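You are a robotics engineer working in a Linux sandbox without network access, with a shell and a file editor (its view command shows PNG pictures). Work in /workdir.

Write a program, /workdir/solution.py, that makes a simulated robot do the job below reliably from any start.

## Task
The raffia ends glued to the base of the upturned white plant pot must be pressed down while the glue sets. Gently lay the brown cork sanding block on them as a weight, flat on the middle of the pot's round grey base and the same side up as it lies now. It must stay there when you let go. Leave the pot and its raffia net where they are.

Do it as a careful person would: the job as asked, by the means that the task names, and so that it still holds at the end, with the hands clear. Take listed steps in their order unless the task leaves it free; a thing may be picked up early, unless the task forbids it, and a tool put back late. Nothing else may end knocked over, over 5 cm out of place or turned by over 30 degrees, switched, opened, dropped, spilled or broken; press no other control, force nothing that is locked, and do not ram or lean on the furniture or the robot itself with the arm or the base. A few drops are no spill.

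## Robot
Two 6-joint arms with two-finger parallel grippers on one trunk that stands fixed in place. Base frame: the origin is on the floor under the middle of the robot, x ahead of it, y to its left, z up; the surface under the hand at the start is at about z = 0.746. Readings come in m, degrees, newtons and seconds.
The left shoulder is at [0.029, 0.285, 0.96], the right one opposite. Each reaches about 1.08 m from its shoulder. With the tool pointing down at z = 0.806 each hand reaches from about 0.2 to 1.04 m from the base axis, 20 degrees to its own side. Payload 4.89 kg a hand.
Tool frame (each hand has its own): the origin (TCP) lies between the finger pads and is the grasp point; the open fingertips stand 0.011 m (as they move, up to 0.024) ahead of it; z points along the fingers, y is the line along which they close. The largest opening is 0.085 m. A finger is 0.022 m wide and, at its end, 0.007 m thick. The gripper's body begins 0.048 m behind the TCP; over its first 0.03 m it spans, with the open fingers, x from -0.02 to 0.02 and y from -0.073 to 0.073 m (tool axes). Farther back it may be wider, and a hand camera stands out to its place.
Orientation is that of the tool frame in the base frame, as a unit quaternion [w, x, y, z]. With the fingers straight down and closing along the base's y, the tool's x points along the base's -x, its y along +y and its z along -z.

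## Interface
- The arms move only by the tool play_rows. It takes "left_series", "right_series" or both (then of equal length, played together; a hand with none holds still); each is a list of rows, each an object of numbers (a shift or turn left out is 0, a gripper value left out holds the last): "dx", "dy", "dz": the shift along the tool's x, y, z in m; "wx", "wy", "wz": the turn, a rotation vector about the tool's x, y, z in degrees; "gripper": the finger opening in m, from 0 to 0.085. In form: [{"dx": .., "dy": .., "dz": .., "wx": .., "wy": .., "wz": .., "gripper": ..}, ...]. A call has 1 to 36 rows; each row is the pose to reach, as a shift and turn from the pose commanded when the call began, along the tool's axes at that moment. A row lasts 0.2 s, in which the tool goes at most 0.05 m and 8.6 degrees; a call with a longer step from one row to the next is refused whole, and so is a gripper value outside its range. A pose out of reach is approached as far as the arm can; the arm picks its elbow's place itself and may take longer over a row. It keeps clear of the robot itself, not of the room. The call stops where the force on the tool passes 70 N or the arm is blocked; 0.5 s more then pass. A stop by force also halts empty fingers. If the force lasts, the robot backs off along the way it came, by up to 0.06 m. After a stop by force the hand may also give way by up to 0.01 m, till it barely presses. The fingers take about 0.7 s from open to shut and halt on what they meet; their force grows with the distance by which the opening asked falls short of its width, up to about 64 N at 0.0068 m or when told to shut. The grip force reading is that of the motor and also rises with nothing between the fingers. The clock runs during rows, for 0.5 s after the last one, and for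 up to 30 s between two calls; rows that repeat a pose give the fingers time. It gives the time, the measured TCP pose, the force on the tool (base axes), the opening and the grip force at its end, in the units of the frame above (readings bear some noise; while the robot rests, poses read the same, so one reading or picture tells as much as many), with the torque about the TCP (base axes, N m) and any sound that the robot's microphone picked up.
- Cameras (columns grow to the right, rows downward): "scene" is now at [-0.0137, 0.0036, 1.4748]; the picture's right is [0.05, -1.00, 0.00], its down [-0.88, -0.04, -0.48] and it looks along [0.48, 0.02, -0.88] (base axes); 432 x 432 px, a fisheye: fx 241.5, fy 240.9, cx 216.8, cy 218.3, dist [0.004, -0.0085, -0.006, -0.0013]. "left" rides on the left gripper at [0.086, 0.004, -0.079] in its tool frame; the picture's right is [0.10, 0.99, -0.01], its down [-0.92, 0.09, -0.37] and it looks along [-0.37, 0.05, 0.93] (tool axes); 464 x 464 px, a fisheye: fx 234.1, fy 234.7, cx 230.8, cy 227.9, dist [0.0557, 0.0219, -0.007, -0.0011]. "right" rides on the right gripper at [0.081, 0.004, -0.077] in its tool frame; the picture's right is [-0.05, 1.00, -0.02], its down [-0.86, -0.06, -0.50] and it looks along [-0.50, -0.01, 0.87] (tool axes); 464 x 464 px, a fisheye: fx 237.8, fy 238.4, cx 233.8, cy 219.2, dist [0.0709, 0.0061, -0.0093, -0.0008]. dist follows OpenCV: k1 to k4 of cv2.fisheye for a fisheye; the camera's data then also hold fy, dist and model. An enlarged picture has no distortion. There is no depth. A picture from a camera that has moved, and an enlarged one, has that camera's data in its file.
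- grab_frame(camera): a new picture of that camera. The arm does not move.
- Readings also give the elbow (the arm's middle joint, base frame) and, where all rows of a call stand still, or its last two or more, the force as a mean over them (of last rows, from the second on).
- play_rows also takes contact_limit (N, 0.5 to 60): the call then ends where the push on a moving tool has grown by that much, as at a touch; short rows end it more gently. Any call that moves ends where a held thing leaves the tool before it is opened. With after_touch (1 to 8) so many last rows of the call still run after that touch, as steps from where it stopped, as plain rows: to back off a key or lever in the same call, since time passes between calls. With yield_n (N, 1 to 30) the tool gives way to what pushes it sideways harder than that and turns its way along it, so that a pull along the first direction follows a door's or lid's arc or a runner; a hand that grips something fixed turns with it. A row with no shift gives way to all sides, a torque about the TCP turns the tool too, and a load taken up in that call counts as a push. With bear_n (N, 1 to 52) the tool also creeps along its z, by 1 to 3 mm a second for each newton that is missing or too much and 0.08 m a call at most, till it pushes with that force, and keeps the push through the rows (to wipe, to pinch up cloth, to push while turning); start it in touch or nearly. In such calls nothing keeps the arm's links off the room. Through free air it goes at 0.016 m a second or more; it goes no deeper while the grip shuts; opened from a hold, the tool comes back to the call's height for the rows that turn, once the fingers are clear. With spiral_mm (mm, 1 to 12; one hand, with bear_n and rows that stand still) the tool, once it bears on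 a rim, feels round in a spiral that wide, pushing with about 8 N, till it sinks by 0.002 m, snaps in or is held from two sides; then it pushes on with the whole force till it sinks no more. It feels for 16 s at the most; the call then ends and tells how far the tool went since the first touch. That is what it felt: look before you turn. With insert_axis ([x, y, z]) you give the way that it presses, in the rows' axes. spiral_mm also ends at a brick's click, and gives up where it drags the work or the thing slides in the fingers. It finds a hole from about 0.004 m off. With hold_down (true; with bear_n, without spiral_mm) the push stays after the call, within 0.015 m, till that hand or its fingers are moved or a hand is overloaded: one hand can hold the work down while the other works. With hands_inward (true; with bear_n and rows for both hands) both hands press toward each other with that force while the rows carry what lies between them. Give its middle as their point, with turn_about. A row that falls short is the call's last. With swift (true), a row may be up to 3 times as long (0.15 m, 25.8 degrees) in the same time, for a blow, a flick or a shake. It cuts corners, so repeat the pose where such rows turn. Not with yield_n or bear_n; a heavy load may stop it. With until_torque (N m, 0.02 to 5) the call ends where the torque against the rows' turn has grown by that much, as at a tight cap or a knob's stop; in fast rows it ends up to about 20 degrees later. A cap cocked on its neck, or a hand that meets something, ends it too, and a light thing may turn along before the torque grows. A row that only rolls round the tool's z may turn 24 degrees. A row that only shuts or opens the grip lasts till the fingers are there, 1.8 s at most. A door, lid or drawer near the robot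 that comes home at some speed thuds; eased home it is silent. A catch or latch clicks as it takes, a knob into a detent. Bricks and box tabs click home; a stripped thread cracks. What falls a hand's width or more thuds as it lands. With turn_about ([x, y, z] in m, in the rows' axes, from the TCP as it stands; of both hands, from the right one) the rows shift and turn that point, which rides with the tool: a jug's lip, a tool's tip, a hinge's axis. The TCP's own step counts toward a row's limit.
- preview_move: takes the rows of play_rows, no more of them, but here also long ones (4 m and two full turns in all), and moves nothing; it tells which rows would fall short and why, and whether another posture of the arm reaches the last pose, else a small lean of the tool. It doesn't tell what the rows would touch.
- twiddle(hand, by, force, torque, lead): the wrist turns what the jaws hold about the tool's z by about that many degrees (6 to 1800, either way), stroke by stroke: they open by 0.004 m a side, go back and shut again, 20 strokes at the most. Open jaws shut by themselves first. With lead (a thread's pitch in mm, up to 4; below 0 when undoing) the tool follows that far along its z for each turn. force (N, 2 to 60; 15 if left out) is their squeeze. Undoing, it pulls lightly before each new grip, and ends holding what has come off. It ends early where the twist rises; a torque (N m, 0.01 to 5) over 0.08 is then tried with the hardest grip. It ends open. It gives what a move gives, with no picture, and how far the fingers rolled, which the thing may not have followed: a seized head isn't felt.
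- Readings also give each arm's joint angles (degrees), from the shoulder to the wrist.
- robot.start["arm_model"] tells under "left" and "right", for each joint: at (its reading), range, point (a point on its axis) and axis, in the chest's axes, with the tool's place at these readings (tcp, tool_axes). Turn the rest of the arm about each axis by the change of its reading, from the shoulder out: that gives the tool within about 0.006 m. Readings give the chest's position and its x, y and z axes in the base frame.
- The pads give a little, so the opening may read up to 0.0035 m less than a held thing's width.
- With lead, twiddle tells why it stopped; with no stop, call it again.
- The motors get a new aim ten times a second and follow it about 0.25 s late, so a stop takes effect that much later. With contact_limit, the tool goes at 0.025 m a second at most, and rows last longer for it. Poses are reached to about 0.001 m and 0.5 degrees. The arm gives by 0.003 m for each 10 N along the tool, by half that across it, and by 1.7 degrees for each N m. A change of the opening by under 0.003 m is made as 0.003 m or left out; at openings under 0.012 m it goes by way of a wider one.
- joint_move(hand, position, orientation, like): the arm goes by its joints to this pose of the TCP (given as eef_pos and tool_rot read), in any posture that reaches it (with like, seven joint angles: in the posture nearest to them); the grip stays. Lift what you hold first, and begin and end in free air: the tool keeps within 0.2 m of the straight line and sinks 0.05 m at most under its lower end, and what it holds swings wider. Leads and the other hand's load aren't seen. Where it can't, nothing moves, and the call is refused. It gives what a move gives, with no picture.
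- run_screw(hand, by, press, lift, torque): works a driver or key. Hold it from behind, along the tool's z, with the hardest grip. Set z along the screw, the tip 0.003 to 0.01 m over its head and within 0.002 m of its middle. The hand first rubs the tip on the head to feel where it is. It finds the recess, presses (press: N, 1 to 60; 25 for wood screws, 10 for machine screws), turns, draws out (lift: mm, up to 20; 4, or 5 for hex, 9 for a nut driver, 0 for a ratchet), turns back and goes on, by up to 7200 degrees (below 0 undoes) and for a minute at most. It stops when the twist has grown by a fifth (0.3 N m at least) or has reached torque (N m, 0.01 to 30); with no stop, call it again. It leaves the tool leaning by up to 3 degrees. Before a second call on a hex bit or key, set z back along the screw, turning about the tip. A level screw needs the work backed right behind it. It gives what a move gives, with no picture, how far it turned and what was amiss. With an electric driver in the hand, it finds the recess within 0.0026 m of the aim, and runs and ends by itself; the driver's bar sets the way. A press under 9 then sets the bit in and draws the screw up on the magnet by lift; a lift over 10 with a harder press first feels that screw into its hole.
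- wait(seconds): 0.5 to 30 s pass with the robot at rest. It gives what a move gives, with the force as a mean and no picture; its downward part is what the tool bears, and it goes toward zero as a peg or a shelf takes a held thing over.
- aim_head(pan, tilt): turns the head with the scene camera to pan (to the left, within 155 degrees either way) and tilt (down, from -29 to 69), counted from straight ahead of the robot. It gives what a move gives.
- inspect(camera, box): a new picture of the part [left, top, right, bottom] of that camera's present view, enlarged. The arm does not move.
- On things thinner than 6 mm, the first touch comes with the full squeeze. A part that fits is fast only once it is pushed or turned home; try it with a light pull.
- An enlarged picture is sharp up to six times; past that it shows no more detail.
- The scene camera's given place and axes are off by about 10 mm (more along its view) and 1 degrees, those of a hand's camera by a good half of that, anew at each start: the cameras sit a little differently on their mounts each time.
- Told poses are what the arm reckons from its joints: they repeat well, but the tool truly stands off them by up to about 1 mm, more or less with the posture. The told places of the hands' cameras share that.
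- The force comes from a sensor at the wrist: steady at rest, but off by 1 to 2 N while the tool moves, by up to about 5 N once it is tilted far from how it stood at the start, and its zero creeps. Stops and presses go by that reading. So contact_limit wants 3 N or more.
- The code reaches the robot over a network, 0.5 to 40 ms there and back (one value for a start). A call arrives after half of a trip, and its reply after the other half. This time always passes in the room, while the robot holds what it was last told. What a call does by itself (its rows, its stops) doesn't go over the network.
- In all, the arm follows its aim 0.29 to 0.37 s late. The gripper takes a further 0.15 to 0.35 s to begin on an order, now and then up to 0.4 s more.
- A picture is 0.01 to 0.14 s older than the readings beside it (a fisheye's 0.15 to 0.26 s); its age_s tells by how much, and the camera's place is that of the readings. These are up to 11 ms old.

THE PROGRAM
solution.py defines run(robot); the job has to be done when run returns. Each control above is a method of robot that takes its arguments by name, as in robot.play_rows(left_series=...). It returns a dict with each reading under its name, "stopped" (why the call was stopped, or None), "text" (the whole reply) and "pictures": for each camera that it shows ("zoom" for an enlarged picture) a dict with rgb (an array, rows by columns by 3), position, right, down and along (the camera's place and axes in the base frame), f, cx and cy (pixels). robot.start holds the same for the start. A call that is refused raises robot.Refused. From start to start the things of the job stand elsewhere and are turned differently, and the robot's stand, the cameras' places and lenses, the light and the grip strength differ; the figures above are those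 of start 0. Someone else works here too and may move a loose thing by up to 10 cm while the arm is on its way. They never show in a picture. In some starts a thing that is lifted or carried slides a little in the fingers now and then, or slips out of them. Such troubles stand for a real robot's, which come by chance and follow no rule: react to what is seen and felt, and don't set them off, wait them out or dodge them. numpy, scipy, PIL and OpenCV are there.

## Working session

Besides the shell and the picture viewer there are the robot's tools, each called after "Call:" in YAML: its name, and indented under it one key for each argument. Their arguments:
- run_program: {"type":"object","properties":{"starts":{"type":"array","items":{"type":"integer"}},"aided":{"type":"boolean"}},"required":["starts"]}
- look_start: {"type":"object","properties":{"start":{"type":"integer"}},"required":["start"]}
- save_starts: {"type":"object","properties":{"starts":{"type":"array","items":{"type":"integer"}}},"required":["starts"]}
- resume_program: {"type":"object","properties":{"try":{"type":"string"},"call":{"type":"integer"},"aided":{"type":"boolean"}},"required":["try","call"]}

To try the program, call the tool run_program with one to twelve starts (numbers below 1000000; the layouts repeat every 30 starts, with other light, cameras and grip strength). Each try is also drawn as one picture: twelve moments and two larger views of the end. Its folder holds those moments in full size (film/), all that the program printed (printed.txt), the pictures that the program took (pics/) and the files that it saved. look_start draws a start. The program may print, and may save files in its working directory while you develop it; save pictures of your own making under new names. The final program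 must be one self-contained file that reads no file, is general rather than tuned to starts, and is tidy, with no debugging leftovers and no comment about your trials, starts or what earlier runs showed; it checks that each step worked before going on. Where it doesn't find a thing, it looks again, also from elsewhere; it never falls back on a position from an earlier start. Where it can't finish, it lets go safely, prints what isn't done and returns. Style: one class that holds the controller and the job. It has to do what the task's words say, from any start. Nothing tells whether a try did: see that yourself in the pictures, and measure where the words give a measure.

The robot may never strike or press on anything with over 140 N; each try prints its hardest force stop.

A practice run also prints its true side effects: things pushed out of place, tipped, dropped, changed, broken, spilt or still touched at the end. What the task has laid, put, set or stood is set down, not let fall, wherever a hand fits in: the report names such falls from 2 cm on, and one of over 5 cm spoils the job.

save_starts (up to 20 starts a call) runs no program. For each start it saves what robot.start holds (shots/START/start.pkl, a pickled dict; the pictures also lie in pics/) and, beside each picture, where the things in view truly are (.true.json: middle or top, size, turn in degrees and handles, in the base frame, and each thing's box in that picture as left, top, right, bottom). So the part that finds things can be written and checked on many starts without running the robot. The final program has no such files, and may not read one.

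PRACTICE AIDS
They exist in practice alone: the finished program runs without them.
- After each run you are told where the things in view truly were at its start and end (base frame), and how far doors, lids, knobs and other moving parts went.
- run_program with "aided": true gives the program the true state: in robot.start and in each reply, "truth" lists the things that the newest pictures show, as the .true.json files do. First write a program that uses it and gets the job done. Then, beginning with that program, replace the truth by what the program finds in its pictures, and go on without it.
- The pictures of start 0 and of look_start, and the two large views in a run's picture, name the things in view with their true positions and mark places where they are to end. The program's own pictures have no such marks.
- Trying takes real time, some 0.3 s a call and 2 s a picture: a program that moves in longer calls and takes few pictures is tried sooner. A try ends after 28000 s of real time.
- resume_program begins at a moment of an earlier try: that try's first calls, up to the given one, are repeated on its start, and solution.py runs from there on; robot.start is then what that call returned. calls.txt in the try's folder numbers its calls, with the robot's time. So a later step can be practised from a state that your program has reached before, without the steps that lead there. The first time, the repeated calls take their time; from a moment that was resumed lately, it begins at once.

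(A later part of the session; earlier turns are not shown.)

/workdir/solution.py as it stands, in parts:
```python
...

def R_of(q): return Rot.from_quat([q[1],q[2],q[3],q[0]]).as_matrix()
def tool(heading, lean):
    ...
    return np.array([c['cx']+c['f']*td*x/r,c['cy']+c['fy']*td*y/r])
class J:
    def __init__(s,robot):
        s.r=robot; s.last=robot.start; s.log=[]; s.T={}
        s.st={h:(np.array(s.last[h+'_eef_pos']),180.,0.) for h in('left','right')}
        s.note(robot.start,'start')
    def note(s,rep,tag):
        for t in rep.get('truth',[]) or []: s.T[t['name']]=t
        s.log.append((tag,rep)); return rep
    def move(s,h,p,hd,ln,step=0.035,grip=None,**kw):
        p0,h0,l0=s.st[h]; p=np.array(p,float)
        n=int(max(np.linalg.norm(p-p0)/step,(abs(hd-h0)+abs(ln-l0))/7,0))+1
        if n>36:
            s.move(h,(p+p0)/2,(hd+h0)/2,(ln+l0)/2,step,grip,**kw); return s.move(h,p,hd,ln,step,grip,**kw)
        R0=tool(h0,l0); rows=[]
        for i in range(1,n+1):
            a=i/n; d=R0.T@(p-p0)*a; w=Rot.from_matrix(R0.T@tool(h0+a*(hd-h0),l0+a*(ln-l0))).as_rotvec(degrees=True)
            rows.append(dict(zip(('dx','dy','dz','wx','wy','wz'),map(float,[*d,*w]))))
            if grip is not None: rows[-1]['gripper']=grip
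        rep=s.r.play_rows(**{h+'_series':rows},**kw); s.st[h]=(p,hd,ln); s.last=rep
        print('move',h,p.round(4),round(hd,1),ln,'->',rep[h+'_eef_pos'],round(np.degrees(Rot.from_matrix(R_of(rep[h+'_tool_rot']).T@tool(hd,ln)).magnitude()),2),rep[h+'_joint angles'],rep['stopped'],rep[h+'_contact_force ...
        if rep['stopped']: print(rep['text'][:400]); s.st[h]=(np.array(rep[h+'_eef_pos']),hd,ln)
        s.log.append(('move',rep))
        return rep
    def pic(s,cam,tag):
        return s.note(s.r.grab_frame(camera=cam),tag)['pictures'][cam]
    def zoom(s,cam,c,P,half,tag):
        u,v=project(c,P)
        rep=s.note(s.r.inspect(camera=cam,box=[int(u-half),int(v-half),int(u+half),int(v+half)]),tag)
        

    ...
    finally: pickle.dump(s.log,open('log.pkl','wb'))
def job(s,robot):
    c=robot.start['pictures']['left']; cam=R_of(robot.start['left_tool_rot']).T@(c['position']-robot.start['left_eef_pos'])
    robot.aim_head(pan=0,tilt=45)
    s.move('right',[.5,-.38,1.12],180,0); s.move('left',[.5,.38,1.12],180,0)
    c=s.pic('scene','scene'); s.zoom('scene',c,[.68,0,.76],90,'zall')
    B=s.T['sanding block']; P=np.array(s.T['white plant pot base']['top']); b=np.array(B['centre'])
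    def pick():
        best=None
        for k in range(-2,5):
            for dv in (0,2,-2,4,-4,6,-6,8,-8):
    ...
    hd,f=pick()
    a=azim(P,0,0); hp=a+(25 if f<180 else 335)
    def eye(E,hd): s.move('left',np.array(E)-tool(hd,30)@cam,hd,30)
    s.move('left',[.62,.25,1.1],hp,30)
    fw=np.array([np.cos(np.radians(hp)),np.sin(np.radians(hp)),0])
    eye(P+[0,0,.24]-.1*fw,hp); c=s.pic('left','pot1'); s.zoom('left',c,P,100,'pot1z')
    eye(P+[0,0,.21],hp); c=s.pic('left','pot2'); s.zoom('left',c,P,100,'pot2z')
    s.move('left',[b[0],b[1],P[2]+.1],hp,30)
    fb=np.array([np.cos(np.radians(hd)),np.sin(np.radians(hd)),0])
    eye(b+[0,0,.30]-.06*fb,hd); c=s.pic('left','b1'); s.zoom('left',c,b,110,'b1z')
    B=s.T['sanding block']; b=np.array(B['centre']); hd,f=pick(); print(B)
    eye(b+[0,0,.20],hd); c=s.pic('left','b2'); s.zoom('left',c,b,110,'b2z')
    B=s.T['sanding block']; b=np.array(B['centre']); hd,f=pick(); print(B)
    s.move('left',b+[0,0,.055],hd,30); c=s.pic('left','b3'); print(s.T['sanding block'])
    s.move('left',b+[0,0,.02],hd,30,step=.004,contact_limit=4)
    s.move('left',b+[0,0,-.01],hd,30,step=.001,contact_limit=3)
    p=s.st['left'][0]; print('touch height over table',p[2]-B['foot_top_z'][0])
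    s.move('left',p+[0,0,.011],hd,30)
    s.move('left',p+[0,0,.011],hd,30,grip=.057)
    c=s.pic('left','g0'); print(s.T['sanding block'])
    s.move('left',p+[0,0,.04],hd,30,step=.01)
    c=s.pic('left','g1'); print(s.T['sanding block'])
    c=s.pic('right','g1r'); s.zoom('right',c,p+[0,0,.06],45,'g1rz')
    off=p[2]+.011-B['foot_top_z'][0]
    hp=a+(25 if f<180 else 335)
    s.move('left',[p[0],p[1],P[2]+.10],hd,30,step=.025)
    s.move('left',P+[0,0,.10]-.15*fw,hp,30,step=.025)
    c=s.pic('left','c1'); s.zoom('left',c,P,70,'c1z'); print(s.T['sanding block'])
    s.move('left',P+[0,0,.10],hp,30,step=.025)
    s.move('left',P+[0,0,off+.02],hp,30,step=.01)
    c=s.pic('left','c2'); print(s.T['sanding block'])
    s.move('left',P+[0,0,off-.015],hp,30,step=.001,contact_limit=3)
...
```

View /workdir/m.png

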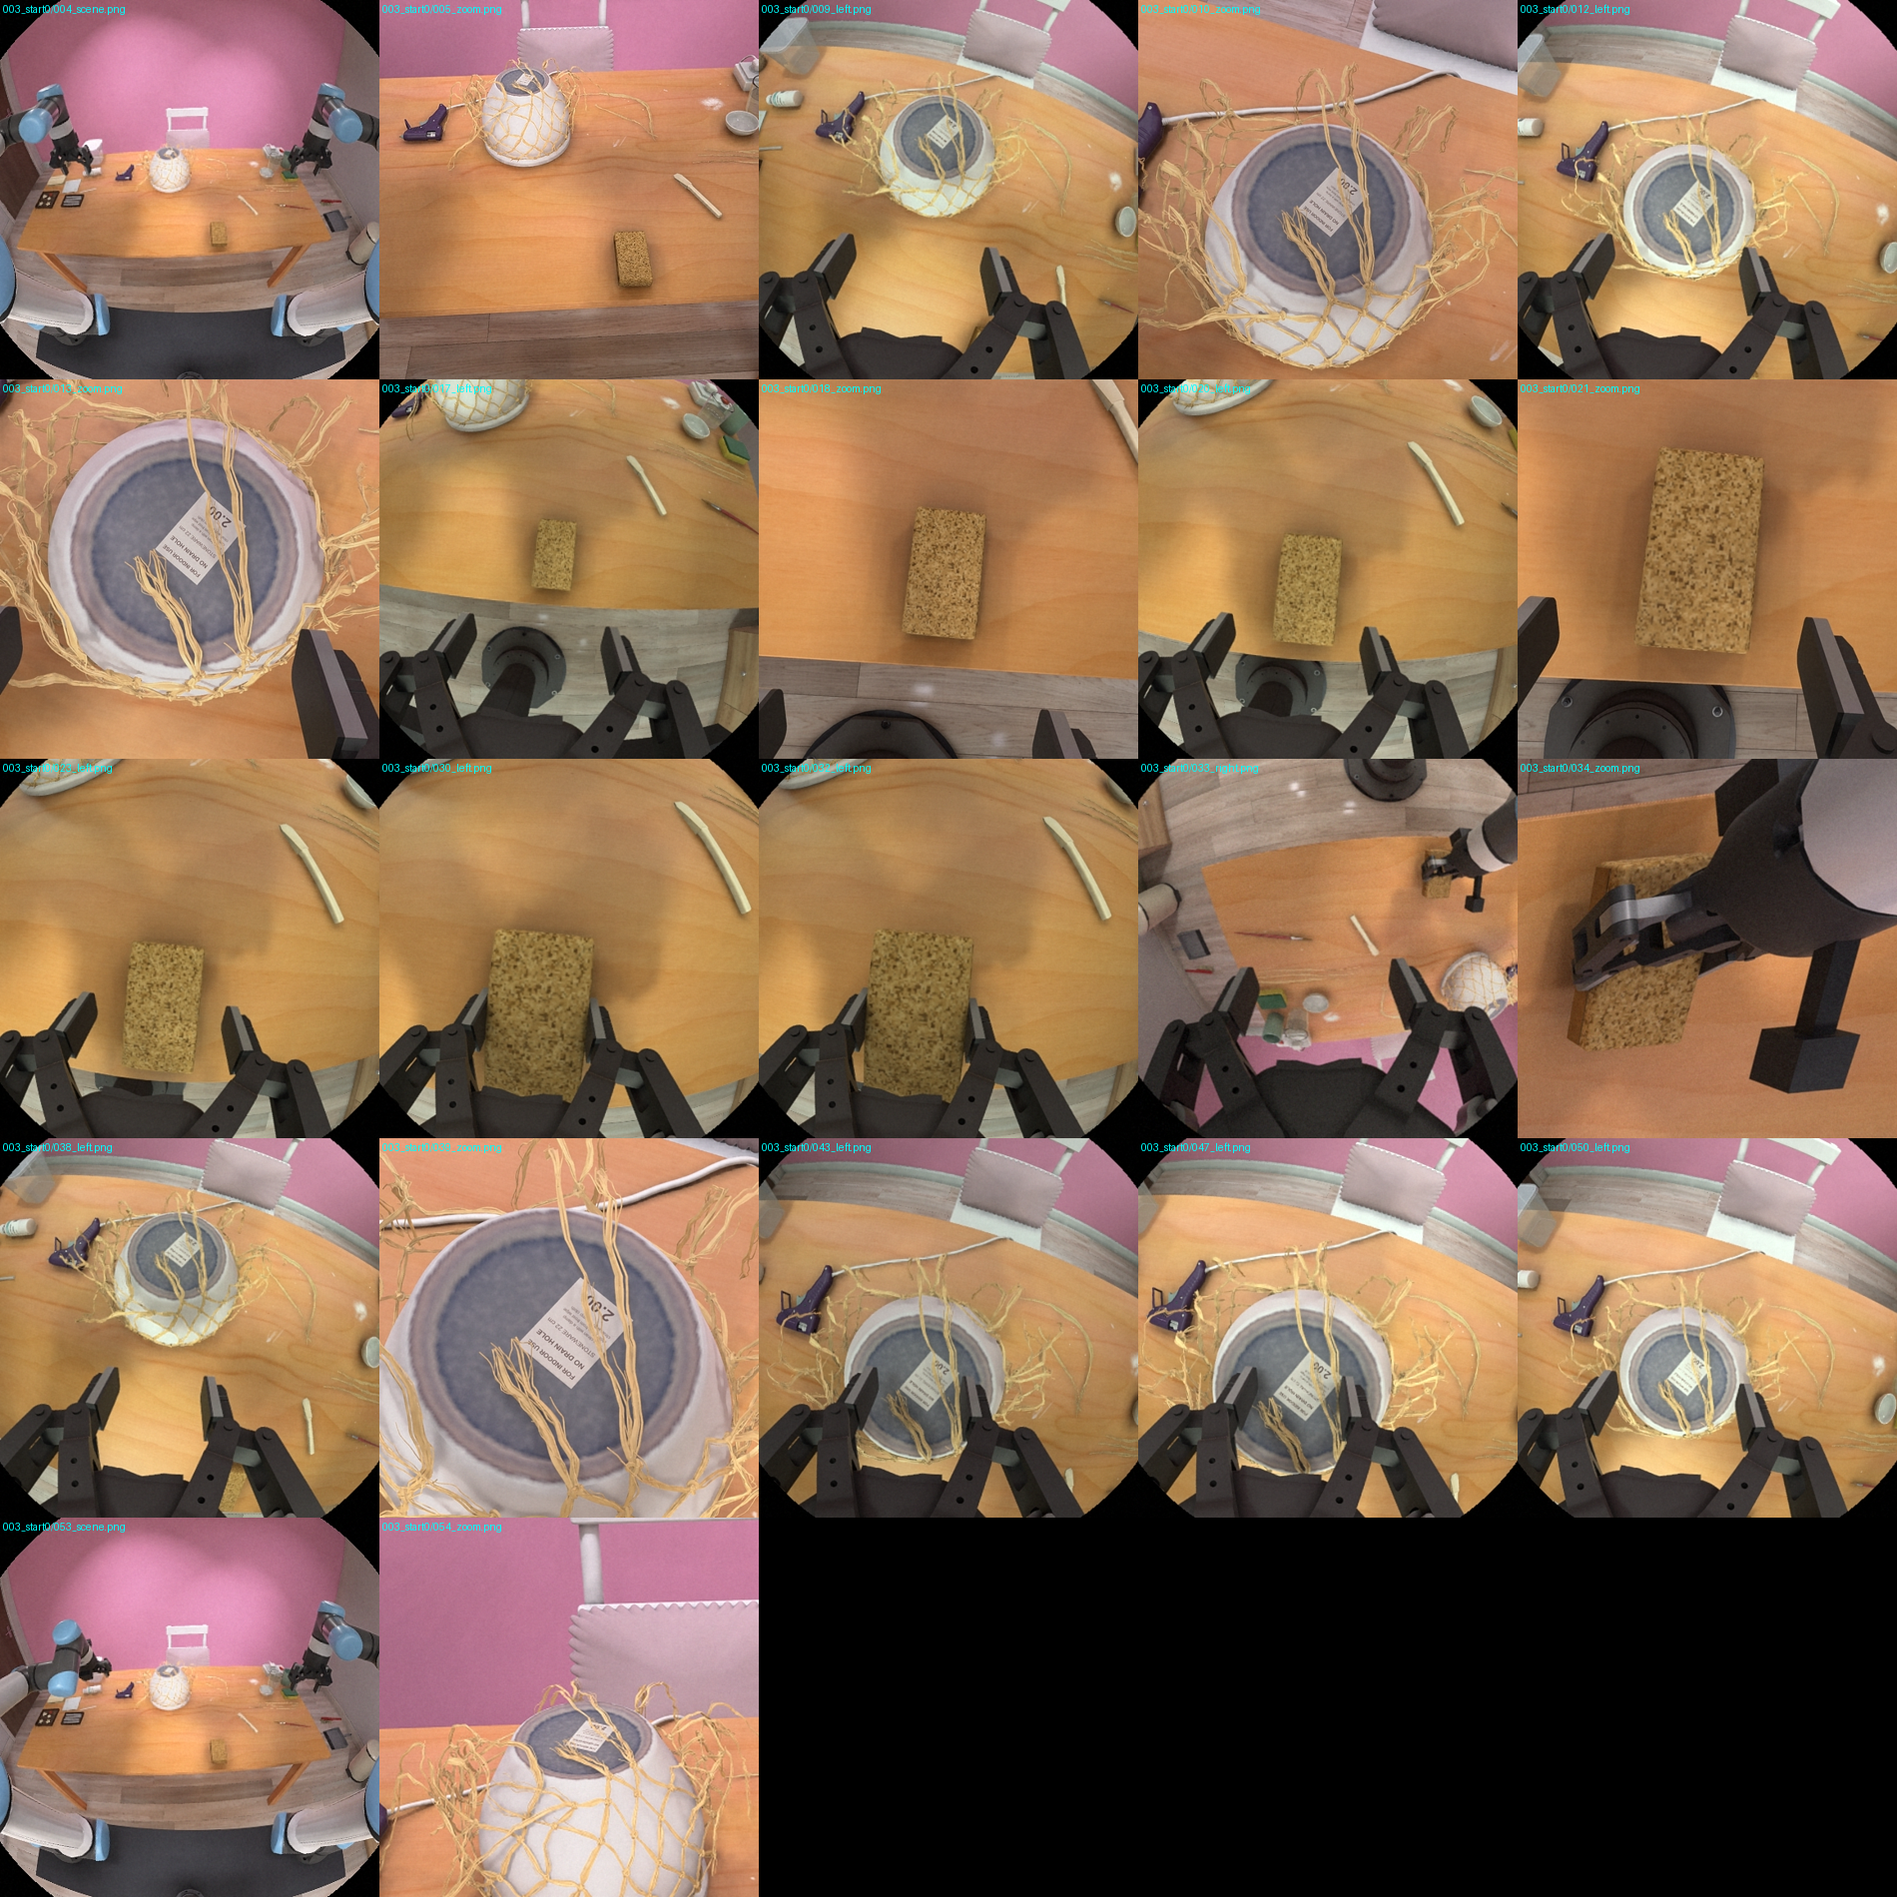

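View /workdir/m2.png

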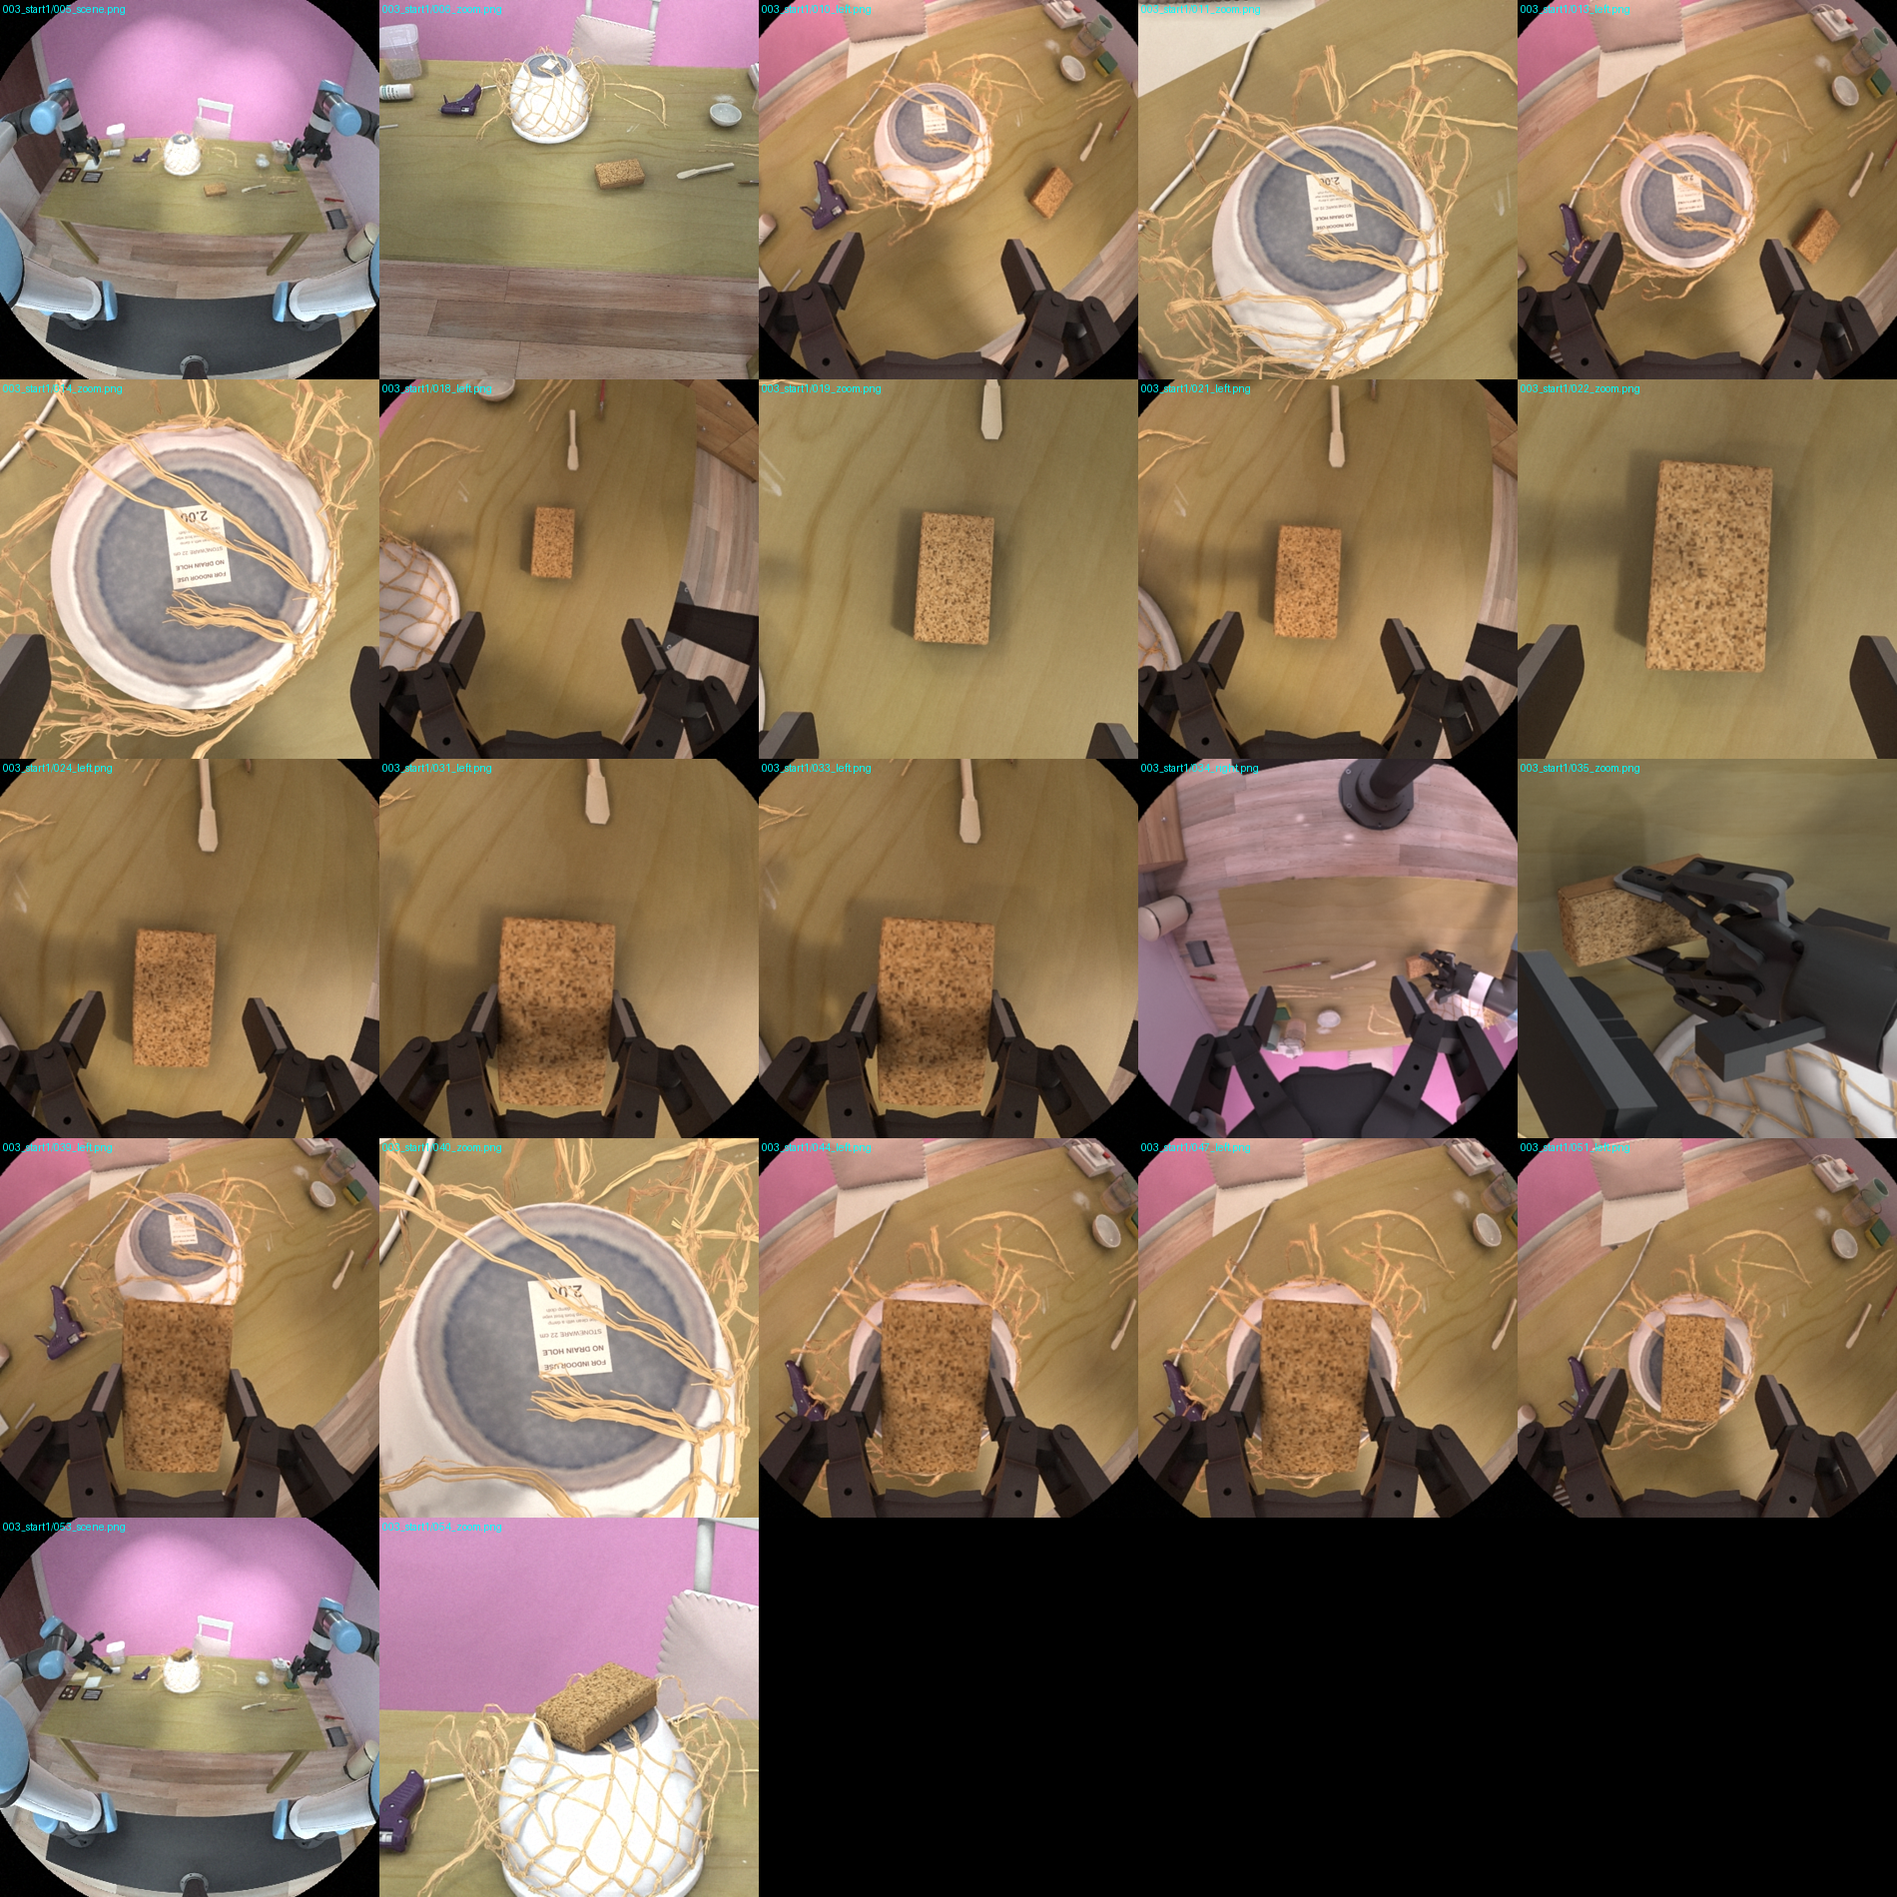

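```bash
cd /workdir; python3 - <<'E'
src=open('solution.py').read()
src=src.replace("def R_of(q)","import builtins\nLOG=open('out.txt','w')\ndef print(*a): builtins.print(*a,file=LOG,flush=True)\ndef R_of(q)",1)
a=src.index("    fb=np.array"); b=src.index("    p=s.st['left'][0]\n    s.move('left',p,hp,30,grip=.08)")
body=''.join('        '+l+'\n' for l in src[a:b].splitlines())
src=src[:a]+"    for attempt in range(3):\n        try:\n"+body+"            break\n        except Slip:\n            builtins.print('slip',s.st['left']); s.move('left',s.st['left'][0]+[0,0,.02],*s.st['left'][1:],grip=.085); s.pic('left','slip'); s.pic('scene','slips'); B=s.T['sanding block']; builtins.print(B); b=np.array(B['centre']); hd,f=pick()\n"+src[b:]
src=src.replace("class J:","class Slip(Exception): pass\nclass J:").replace("        s.log.append(('move',rep))\n","        s.log.append(('move',rep))\n        if rep['stopped'] and 'left the tool' in rep['stopped']: raise Slip()\n")
src=src.replace("            c=s.pic('right','g1r'); s.zoom('right',c,p+[0,0,.06],45,'g1rz')\n","")
src=src.replace("grip=.057","grip=.055")
src=src.replace("def job(s,robot):","def job(s,robot):\n    builtins.print(__import__('cv2').__version__,hasattr(__import__('cv2'),'SIFT_create'))")
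open('solution.py','w').write(src); open('explore2.py','w').write(src)
E
python3 -c "import ast;ast.parse(open('/workdir/solution.py').read())"
```

```text
(no output)
```

Call:
run_program:
  starts: [2,3,4,6,9,10,12,13,14]
  aided: true

```text
start 2: the program ran to its end; ended at 55 s after 44 calls; force stops 0; side effects: none; picture: runs/004_start2/film.png
truly, at the start (base frame, m): sanding block middle [0.597, 0.141, 0.771], turned 69.0 degrees; white plant pot base top [0.924, 0.057, 0.926], turned -95.0 degrees; wooden pressing stick middle [0.695, -0.326, 0.761], turned 113.0 degrees; raffia tail middle [0.861, -0.008, 0.861]; raffia tail middle [0.881, -0.002, 0.87]; raffia tail middle [0.884, -0.042, 0.847]; raffia tail middle [0.862, 0.051, 0.878]; raffia tail middle [0.848, 0.069, 0.873]; glue stick middle [0.793, 0.612, 0.763], turned -5.0 degrees; raffia tail middle [0.85, 0.071, 0.871]; raffia tail middle [0.838, 0.149, 0.847]; raffia tail middle [0.901, 0.039, 0.886]; glue stick middle [0.812, 0.617, 0.763], turned -5.0 degrees; raffia tail middle [0.866, 0.155, 0.856]
truly, at the end (base frame, m): sanding block middle [0.924, 0.058, 0.947], turned 11.0 degrees; white plant pot base top [0.924, 0.057, 0.926], turned -95.0 degrees; raffia tail middle [0.837, 0.149, 0.846]; raffia tail middle [0.866, 0.155, 0.856]; wooden pressing stick middle [0.695, -0.326, 0.761], turned 113.0 degrees; raffia tail middle [0.878, 0.135, 0.875]; raffia tail middle [0.846, 0.108, 0.862]; raffia tail middle [0.875, 0.188, 0.82]; raffia tail middle [0.898, 0.166, 0.84]; raffia tail middle [0.846, 0.069, 0.873]; raffia tail middle [0.849, 0.07, 0.87]; art brush middle [0.682, -0.578, 0.76], turned 97.0 degrees
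4.12.0 True

start 3: the program ran to its end; ended at 55 s after 44 calls; force stops 0; side effects: none; picture: runs/004_start3/film.png
truly, at the start (base frame, m): sanding block middle [0.518, 0.184, 0.775], turned 25.0 degrees; white plant pot base top [0.893, 0.127, 0.931], turned -91.0 degrees; raffia tail middle [0.834, 0.058, 0.865]; raffia tail middle [0.831, 0.117, 0.882]; raffia tail middle [0.815, 0.134, 0.877]; raffia tail middle [0.854, 0.065, 0.875]; raffia tail middle [0.817, 0.135, 0.875]; raffia tail middle [0.86, 0.025, 0.851]; raffia tail middle [0.871, 0.107, 0.891]; raffia tail middle [0.812, 0.172, 0.866]; wooden pressing stick middle [0.693, -0.284, 0.765], turned 85.0 degrees; raffia tail middle [0.914, 0.075, 0.886]; raffia tail middle [0.8, 0.213, 0.851]; raffia tail middle [0.842, 0.202, 0.88]; raffia tail middle [0.827, 0.221, 0.86]; raffia tail middle [0.922, 0.025, 0.854]
truly, at the end (base frame, m): sanding block middle [0.893, 0.127, 0.951], turned 14.0 degrees; white plant pot base top [0.893, 0.127, 0.931], turned -91.0 degrees; raffia tail middle [0.799, 0.213, 0.851]; raffia tail middle [0.827, 0.221, 0.86]; raffia tail middle [0.842, 0.202, 0.879]; raffia tail middle [0.812, 0.172, 0.866]; raffia tail middle [0.834, 0.254, 0.824]; raffia tail middle [0.814, 0.134, 0.877]; raffia tail middle [0.817, 0.135, 0.874]; raffia tail middle [0.858, 0.234, 0.844]; raffia tail middle [0.83, 0.116, 0.881]; raffia tail middle [0.912, 0.276, 0.849]; art brush middle [0.654, -0.523, 0.765], turned 81.0 degrees; raffia tail middle [0.901, 0.248, 0.839]; wooden pressing stick middle [0.693, -0.284, 0.765], turned 85.0 degrees; raffia tail middle [0.87, 0.106, 0.89]
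4.12.0 True

start 4: the program ran to its end; ended at 54 s after 44 calls; force stops 0; side effects: none; picture: runs/004_start4/film.png
truly, at the start (base frame, m): sanding block middle [0.579, 0.2, 0.77], turned 5.0 degrees; white plant pot base top [0.875, 0.111, 0.926], turned -91.0 degrees; raffia tail middle [0.81, 0.205, 0.855]; raffia tail middle [0.782, 0.197, 0.846]; raffia tail middle [0.825, 0.186, 0.875]; raffia tail middle [0.817, 0.238, 0.819]; raffia tail middle [0.841, 0.218, 0.839]; raffia tail middle [0.894, 0.26, 0.844]; raffia tail middle [0.795, 0.156, 0.862]; glue stick middle [0.812, 0.582, 0.759], turned 16.0 degrees; raffia tail middle [0.884, 0.232, 0.835]; glue stick middle [0.705, 0.655, 0.763], turned -1.0 degrees; glue stick middle [0.723, 0.661, 0.763], turned -1.0 degrees; glue stick middle [0.742, 0.656, 0.763], turned -1.0 degrees; glue stick tray middle [0.733, 0.658, 0.762], turned -91.0 degrees; raffia tail middle [0.897, 0.219, 0.838]
truly, at the end (base frame, m): sanding block middle [0.876, 0.113, 0.946], turned 13.0 degrees; white plant pot base top [0.875, 0.111, 0.926], turned -91.0 degrees; raffia tail middle [0.782, 0.196, 0.846]; raffia tail middle [0.81, 0.205, 0.855]; raffia tail middle [0.825, 0.185, 0.875]; raffia tail middle [0.795, 0.156, 0.862]; raffia tail middle [0.816, 0.238, 0.819]; raffia tail middle [0.841, 0.218, 0.839]; raffia tail middle [0.797, 0.117, 0.873]; raffia tail middle [0.8, 0.119, 0.87]; raffia tail middle [0.813, 0.1, 0.877]; raffia tail middle [0.895, 0.26, 0.844]; raffia tail middle [0.884, 0.232, 0.835]; art brush middle [0.657, -0.514, 0.76], turned 98.0 degrees; raffia tail middle [0.897, 0.22, 0.837]; raffia tail middle [0.853, 0.09, 0.886]
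4.12.0 True

start 6: the program ran to its end; ended at 60 s after 44 calls; force stops 0; side effects: none; picture: runs/004_start6/film.png
truly, at the start (base frame, m): sanding block middle [0.65, -0.176, 0.764], turned 88.0 degrees; white plant pot base top [0.9, 0.172, 0.92], turned -87.0 degrees; wooden pressing stick middle [0.745, -0.229, 0.755], turned 89.0 degrees; raffia tail middle [0.802, 0.252, 0.84]; raffia tail middle [0.817, 0.213, 0.856]; raffia tail middle [0.823, 0.175, 0.867]; raffia tail middle [0.845, 0.244, 0.869]; raffia tail middle [0.83, 0.262, 0.849]; raffia tail middle [0.825, 0.176, 0.864]; spare raffia strand middle [0.801, -0.388, 0.75]; art brush middle [0.713, -0.469, 0.754], turned 114.0 degrees; raffia tail middle [0.839, 0.158, 0.871]; spare raffia strand middle [0.822, -0.407, 0.75]; raffia tail middle [0.834, 0.296, 0.813]; raffia tail middle [0.86, 0.278, 0.833]; raffia tail middle [0.88, 0.152, 0.88]
truly, at the end (base frame, m): sanding block middle [0.65, -0.176, 0.764], turned 88.0 degrees; white plant pot base top [0.9, 0.172, 0.92], turned -87.0 degrees; raffia tail middle [0.802, 0.253, 0.84]; raffia tail middle [0.829, 0.262, 0.849]; raffia tail middle [0.845, 0.244, 0.869]; raffia tail middle [0.817, 0.213, 0.855]; raffia tail middle [0.822, 0.175, 0.866]; raffia tail middle [0.824, 0.176, 0.864]; raffia tail middle [0.834, 0.296, 0.813]; raffia tail middle [0.86, 0.277, 0.833]; raffia tail middle [0.838, 0.159, 0.871]; raffia tail middle [0.911, 0.322, 0.838]; raffia tail middle [0.879, 0.151, 0.88]; raffia tail middle [0.902, 0.294, 0.828]; raffia tail middle [0.916, 0.283, 0.831]; raffia tail middle [0.846, 0.1, 0.854]
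4.12.0 True

start 9: the program ran to its end; ended at 53 s after 44 calls; force stops 0; side effects: none; picture: runs/004_start9/film.png
truly, at the start (base frame, m): sanding block middle [0.514, 0.066, 0.76], turned 168.0 degrees; white plant pot base top [0.865, 0.034, 0.916], turned -97.0 degrees; raffia tail middle [0.781, 0.129, 0.836]; raffia tail middle [0.822, 0.114, 0.865]; raffia tail middle [0.789, 0.087, 0.851]; raffia tail middle [0.809, 0.134, 0.845]; raffia tail middle [0.788, 0.049, 0.862]; raffia tail middle [0.791, 0.05, 0.86]; raffia tail middle [0.802, 0.03, 0.867]; raffia tail middle [0.819, 0.166, 0.809]; raffia tail middle [0.842, 0.145, 0.829]
truly, at the end (base frame, m): sanding block middle [0.865, 0.035, 0.936], turned -172.0 degrees; white plant pot base top [0.865, 0.034, 0.916], turned -97.0 degrees; raffia tail middle [0.78, 0.129, 0.836]; raffia tail middle [0.809, 0.134, 0.845]; raffia tail middle [0.822, 0.114, 0.864]; raffia tail middle [0.789, 0.087, 0.851]; raffia tail middle [0.819, 0.167, 0.809]; wooden pressing stick middle [0.626, -0.344, 0.75], turned 64.0 degrees; raffia tail middle [0.841, 0.144, 0.829]; raffia tail middle [0.788, 0.049, 0.862]; raffia tail middle [0.79, 0.05, 0.859]; raffia tail middle [0.899, 0.18, 0.834]; raffia tail middle [0.801, 0.03, 0.867]; raffia tail middle [0.886, 0.154, 0.824]; art brush middle [0.618, -0.564, 0.75], turned 80.0 degrees; spare raffia strand middle [0.677, -0.503, 0.746]
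4.12.0 True

start 10: the program crashed; ended at 20 s after 19 calls; force stops 0; side effects: none; picture: runs/004_start10/film.png
truly, at the start (base frame, m): 
truly, at the end (base frame, m): 
4.12.0 True
Traceback (most recent call last):
  File "solution.py", line 52, in run
    try: job(s,robot)
         ~~~^^^^^^^^^
  File "solution.py", line 83, in job
    eye(b+[0,0,.20],hd); c=s.pic('left','b2'); s.zoom('left',c,b,110,'b2z')
                                               ~~~~~~^^^^^^^^^^^^^^^^^^^^^^
  File "solution.py", line 44, in zoom
    rep=s.note(s.r.inspect(camera=cam,box=[int(u-half),int(v-half),int(u+half),int(v+half)]),tag)
               ~~~~~~~~~~~^^^^^^^^^^^^^^^^^^^^^^^^^^^^^^^^^^^^^^^^^^^^^^^^^^^^^^^^^^^^^^^^^^
Refused: 478 is not a number from 0 to 464

start 12: the program ran to its end; ended at 55 s after 44 calls; force stops 0; side effects: none; picture: runs/004_start12/film.png
truly, at the start (base frame, m): sanding block middle [0.756, -0.021, 0.764], turned 104.0 degrees; white plant pot base top [0.889, 0.215, 0.92], turned -83.0 degrees; raffia tail middle [0.786, 0.288, 0.84]; raffia tail middle [0.829, 0.283, 0.869]; raffia tail middle [0.812, 0.3, 0.849]; raffia tail middle [0.804, 0.25, 0.856]; raffia tail middle [0.812, 0.212, 0.867]; raffia tail middle [0.813, 0.214, 0.864]; raffia tail middle [0.829, 0.197, 0.871]; raffia tail middle [0.815, 0.334, 0.813]; raffia tail middle [0.841, 0.318, 0.833]; raffia tail middle [0.87, 0.193, 0.88]; raffia tail middle [0.889, 0.366, 0.838]; raffia tail middle [0.882, 0.337, 0.829]; wooden pressing stick middle [0.723, -0.208, 0.755], turned 110.0 degrees; raffia tail middle [0.84, 0.139, 0.854]
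truly, at the end (base frame, m): sanding block middle [0.889, 0.216, 0.939], turned 150.0 degrees; white plant pot base top [0.889, 0.215, 0.92], turned -83.0 degrees; raffia tail middle [0.785, 0.289, 0.84]; raffia tail middle [0.829, 0.284, 0.869]; raffia tail middle [0.812, 0.3, 0.849]; raffia tail middle [0.803, 0.25, 0.856]; raffia tail middle [0.811, 0.212, 0.867]; raffia tail middle [0.813, 0.214, 0.864]; raffia tail middle [0.829, 0.197, 0.871]; raffia tail middle [0.814, 0.334, 0.813]; raffia tail middle [0.841, 0.317, 0.833]; raffia tail middle [0.87, 0.194, 0.88]; raffia tail middle [0.889, 0.366, 0.838]; raffia tail middle [0.882, 0.337, 0.828]; raffia tail middle [0.897, 0.326, 0.831]; raffia tail middle [0.84, 0.139, 0.854]
4.12.0 True

start 13: the program ran to its end; ended at 59 s after 44 calls; force stops 0; side effects: none; picture: runs/004_start13/film.png
truly, at the start (base frame, m): sanding block middle [0.441, -0.132, 0.77], turned -8.0 degrees; white plant pot base top [0.885, -0.009, 0.926], turned -96.0 degrees; wooden pressing stick middle [0.683, -0.403, 0.761], turned 89.0 degrees; raffia tail middle [0.843, -0.107, 0.846]; raffia tail middle [0.82, -0.073, 0.86]; raffia tail middle [0.841, -0.067, 0.87]; spare raffia strand middle [0.704, -0.548, 0.756]; paint dish middle [0.821, -0.497, 0.77], turned -123.0 degrees; raffia tail middle [0.8, 0.085, 0.846]; raffia tail middle [0.908, -0.121, 0.852]; raffia tail middle [0.921, -0.152, 0.838]; raffia tail middle [0.905, -0.113, 0.85]; raffia tail middle [0.809, 0.043, 0.862]
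truly, at the end (base frame, m): sanding block middle [0.887, -0.008, 0.946], turned 6.0 degrees; white plant pot base top [0.885, -0.009, 0.926], turned -96.0 degrees; raffia tail middle [0.799, 0.085, 0.846]; raffia tail middle [0.828, 0.09, 0.855]; raffia tail middle [0.841, 0.07, 0.875]; raffia tail middle [0.838, 0.123, 0.819]; raffia tail middle [0.809, 0.043, 0.862]; raffia tail middle [0.86, 0.101, 0.839]; wooden pressing stick middle [0.683, -0.403, 0.761], turned 89.0 degrees; raffia tail middle [0.918, 0.138, 0.844]; raffia tail middle [0.808, 0.005, 0.873]; raffia tail middle [0.81, 0.006, 0.87]; raffia tail middle [0.904, 0.111, 0.835]; raffia tail middle [0.822, -0.014, 0.877]; glue stick middle [0.763, 0.548, 0.763], turned -6.0 degrees; raffia tail middle [0.917, 0.098, 0.837]
4.12.0 True

start 14: the program ran to its end; ended at 58 s after 44 calls; force stops 0; side effects: none; picture: runs/004_start14/film.png
truly, at the start (base frame, m): sanding block middle [0.528, -0.098, 0.765], turned 40.0 degrees; white plant pot base top [0.89, 0.067, 0.921], turned -91.0 degrees; wooden pressing stick middle [0.679, -0.354, 0.756], turned 132.0 degrees; raffia tail middle [0.798, 0.153, 0.841]; raffia tail middle [0.826, 0.161, 0.851]; raffia tail middle [0.84, 0.142, 0.87]; raffia tail middle [0.81, 0.112, 0.857]; raffia tail middle [0.813, 0.074, 0.868]; raffia tail middle [0.815, 0.076, 0.865]; raffia tail middle [0.833, 0.194, 0.815]; raffia tail middle [0.857, 0.175, 0.835]; raffia tail middle [0.828, 0.057, 0.872]; raffia tail middle [0.831, -0.002, 0.856]; raffia tail middle [0.856, -0.034, 0.842]; raffia tail middle [0.911, 0.216, 0.84]; raffia tail middle [0.851, 0.005, 0.865]
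truly, at the end (base frame, m): sanding block middle [0.89, 0.068, 0.941], turned 11.0 degrees; white plant pot base top [0.89, 0.067, 0.921], turned -91.0 degrees; raffia tail middle [0.797, 0.153, 0.841]; raffia tail middle [0.825, 0.161, 0.85]; raffia tail middle [0.84, 0.142, 0.87]; raffia tail middle [0.833, 0.194, 0.815]; raffia tail middle [0.81, 0.112, 0.857]; raffia tail middle [0.857, 0.174, 0.834]; wooden pressing stick middle [0.679, -0.354, 0.756], turned 132.0 degrees; raffia tail middle [0.812, 0.074, 0.868]; raffia tail middle [0.814, 0.076, 0.865]; raffia tail middle [0.911, 0.215, 0.84]; art brush middle [0.628, -0.572, 0.755], turned 55.0 degrees; raffia tail middle [0.827, 0.057, 0.872]; raffia tail middle [0.9, 0.188, 0.83]; raffia tail middle [0.913, 0.175, 0.833]
4.12.0 True
```

```bash
cd /workdir; for s in 6 10; do grep  '^move\|^{' runs/004_start$s/out.txt | cut -c1-260 | sed -n 7,22p; echo; done; python3 - <<'E'
import pickle,glob
for f in sorted(glob.glob('runs/004*/log.pkl')):
    L=pickle.load(open(f,'rb')); o=[]
    for tag,r in L:
        for t in r.get('truth') or []:
            if t['name']=='sanding block' and tag in('start','zall','b1','b3','g0','c1','end','endz'): o.append((tag,t['centre'],t['tilt']))
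    print(f,o[0],o[-3:], list(L[0][1].get('truth') or [])[:0])
E
```

```text
move left [ 0.6546 -0.0809  0.9528] 268.0 30 -> [0.708, 0.0053, 0.9532] 0.82 [13.4, 35.2, 0.0, 78.2, 119.6, 60.6, 102.2] None [0.2, 0.0, 0.2] [0.02, 0.04, -0.01] 0.0853 0.1 [] 19.9
{'name': 'sanding block', 'centre': [0.65, -0.176, 0.764], 'size': [0.11, 0.062, 0.03], 'yaw': 88.0, 'tilt': 0, 'foot_top_z': [0.749, 0.779]}
move left [ 0.6525 -0.1409  0.8528] 268.0 30 -> [0.7058, -0.0538, 0.8525] 0.82 [18.0, 45.1, 0.0, 77.9, 131.7, 61.2, 107.4] None [-0.2, 0.0, 0.2] [0.0, -0.02, 0.0] 0.0853 0.1 [] 22.2
{'name': 'sanding block', 'centre': [0.65, -0.176, 0.764], 'size': [0.11, 0.062, 0.03], 'yaw': 88.0, 'tilt': 0, 'foot_top_z': [0.749, 0.779]}
move left [ 0.65  -0.176  0.819] 268.0 30 -> [0.7023, -0.0885, 0.819] 0.85 [20.7, 49.6, 0.0, 75.4, 135.0, 61.7, 110.4] None [0.3, 0.5, 0.4] [-0.04, 0.06, -0.02] 0.0853 0.0 [] 23.2
{'name': 'sanding block', 'centre': [0.65, -0.176, 0.764], 'size': [0.11, 0.062, 0.03], 'yaw': 88.0, 'tilt': 0, 'foot_top_z': [0.749, 0.779]}
move left [ 0.65  -0.176  0.784] 268.0 30 -> [0.7024, -0.0889, 0.7837] 0.83 [20.7, 52.5, 0.0, 75.8, 138.4, 61.7, 110.4] None [0.4, 0.0, 0.8] [0.05, 0.05, -0.02] 0.0853 0.0 [] 25.7
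move left [ 0.65  -0.176  0.754] 268.0 30 -> [0.7028, -0.0888, 0.7638] 0.85 [20.7, 54.3, 0.0, 75.8, 140.1, 61.7, 110.4] stopped in row 23 (left hand): the force on the tool changed by as much as was asked; the commanded pose now lies on the row's line, as far 
move left [ 0.7028 -0.0888  0.7748] 268.0 30 -> [0.7025, -0.0887, 0.7751] 0.83 [20.7, 53.2, 0.0, 75.8, 139.3, 61.7, 110.4] None [0.3, 0.0, -0.9] [-0.06, 0.05, -0.04] 0.0853 0.0 [] 31.6
move left [ 0.7028 -0.0888  0.7748] 268.0 30 -> [0.7025, -0.0888, 0.7752] 0.83 [20.7, 53.2, 0.0, 75.8, 139.3, 61.7, 110.4] None [0.3, 0.1, -0.7] [-0.06, 0.05, -0.04] 0.0551 0.1 [] 32.9
{'name': 'sanding block', 'centre': [0.65, -0.176, 0.764], 'size': [0.11, 0.062, 0.03], 'yaw': 88.0, 'tilt': 0, 'foot_top_z': [0.749, 0.779]}
move left [ 0.7028 -0.0888  0.8038] 268.0 30 -> [0.7024, -0.0889, 0.8036] 0.83 [20.7, 50.8, 0.0, 75.7, 136.6, 61.7, 110.4] None [0.7, 0.0, -0.5] [-0.03, 0.09, -0.05] 0.0551 0.1 [] 34.1
{'name': 'sanding block', 'centre': [0.65, -0.176, 0.764], 'size': [0.11, 0.062, 0.03], 'yaw': 88.0, 'tilt': 0, 'foot_top_z': [0.749, 0.779]}
move left [ 0.7028 -0.0888  1.02  ] 268.0 30 -> [0.7021, -0.0892, 1.02] 0.83 [20.8, 38.0, 0.0, 64.2, 112.4, 61.7, 110.5] None [0.3, 0.2, -0.7] [-0.08, 0.08, -0.02] 0.0551 0.1 [] 36.5
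move left [0.7737 0.2529 1.02  ] 327.4 30 -> [0.7782, 0.2503, 1.0214] 1.17 [-3.0, 22.7, 0.0, 91.9, 139.5, 72.6, 147.1] None [-0.1, -0.2, 0.3] [0.01, 0.04, 0.0] 0.0551 0.0 [] 40.7
{'name': 'sanding block', 'centre': [0.65, -0.176, 0.764], 'size': [0.11, 0.062, 0.03], 'yaw': 88.0, 'tilt': 0, 'foot_top_z': [0.749, 0.779]}

move left [ 0.4138 -0.0766  0.9471] 307.0 30 -> [0.5009, -0.0138, 0.9476] 1.08 [26.8, 13.7, 0.0, 118.4, 159.5, 76.9, 155.8] None [1.1, -0.1, -0.5] [-0.03, 0.13, -0.09] 0.0851 0.0 [] 17.9
{'name': 'sanding block', 'centre': [0.469, -0.147, 0.756], 'size': [0.11, 0.062, 0.03], 'yaw': 127.0, 'tilt': 0, 'foot_top_z': [0.741, 0.771]}
move left [ 0.45   -0.1245  0.8471] 307.0 30 -> [0.5369, -0.0628, 0.8477] 1.05 [29.7, 31.0, 0.0, 112.1, 171.0, 78.3, 158.5] None [-0.1, -0.7, -0.3] [0.03, -0.02, 0.02] 0.0851 0.0 [] 19.5

runs/004_start10/log.pkl ('zall', [0.469, -0.147, 0.756], 0) [('zall', [0.469, -0.147, 0.756], 0)] []
runs/004_start12/log.pkl ('start', [0.756, -0.021, 0.764], 0) [('c1', [0.759, 0.291, 1.009], 0), ('end', [0.889, 0.216, 0.939], 1), ('endz', [0.889, 0.216, 0.939], 1)] []
runs/004_start13/log.pkl ('start', [0.441, -0.132, 0.77], 0) [('b3', [0.441, -0.132, 0.77], 0), ('g0', [0.441, -0.133, 0.77], 0), ('endz', [0.887, -0.008, 0.946], 3)] []
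runs/004_start14/log.pkl ('start', [0.528, -0.098, 0.765], 0) [('b1', [0.528, -0.098, 0.765], 0), ('end', [0.89, 0.068, 0.941], 3), ('endz', [0.89, 0.068, 0.941], 3)] []
runs/004_start2/log.pkl ('start', [0.597, 0.141, 0.771], 0) [('start', [0.597, 0.141, 0.771], 0), ('zall', [0.597, 0.141, 0.771], 0), ('endz', [0.924, 0.058, 0.947], 4)] []
runs/004_start3/log.pkl ('start', [0.518, 0.184, 0.775], 0) [('zall', [0.518, 0.184, 0.775], 0), ('b1', [0.518, 0.184, 0.775], 0), ('endz', [0.893, 0.127, 0.951], 4)] []
runs/004_start4/log.pkl ('start', [0.579, 0.2, 0.77], 0) [('start', [0.579, 0.2, 0.77], 0), ('zall', [0.579, 0.2, 0.77], 0), ('endz', [0.876, 0.113, 0.946], 3)] []
runs/004_start6/log.pkl ('start', [0.65, -0.176, 0.764], 0) [('g0', [0.65, -0.176, 0.764], 0), ('c1', [0.65, -0.176, 0.764], 0), ('endz', [0.65, -0.176, 0.764], 0)] []
runs/004_start9/log.pkl ('start', [0.514, 0.066, 0.76], 0) [('zall', [0.514, 0.066, 0.76], 0), ('b1', [0.514, 0.066, 0.76], 0), ('endz', [0.865, 0.035, 0.936], 4)] []
```

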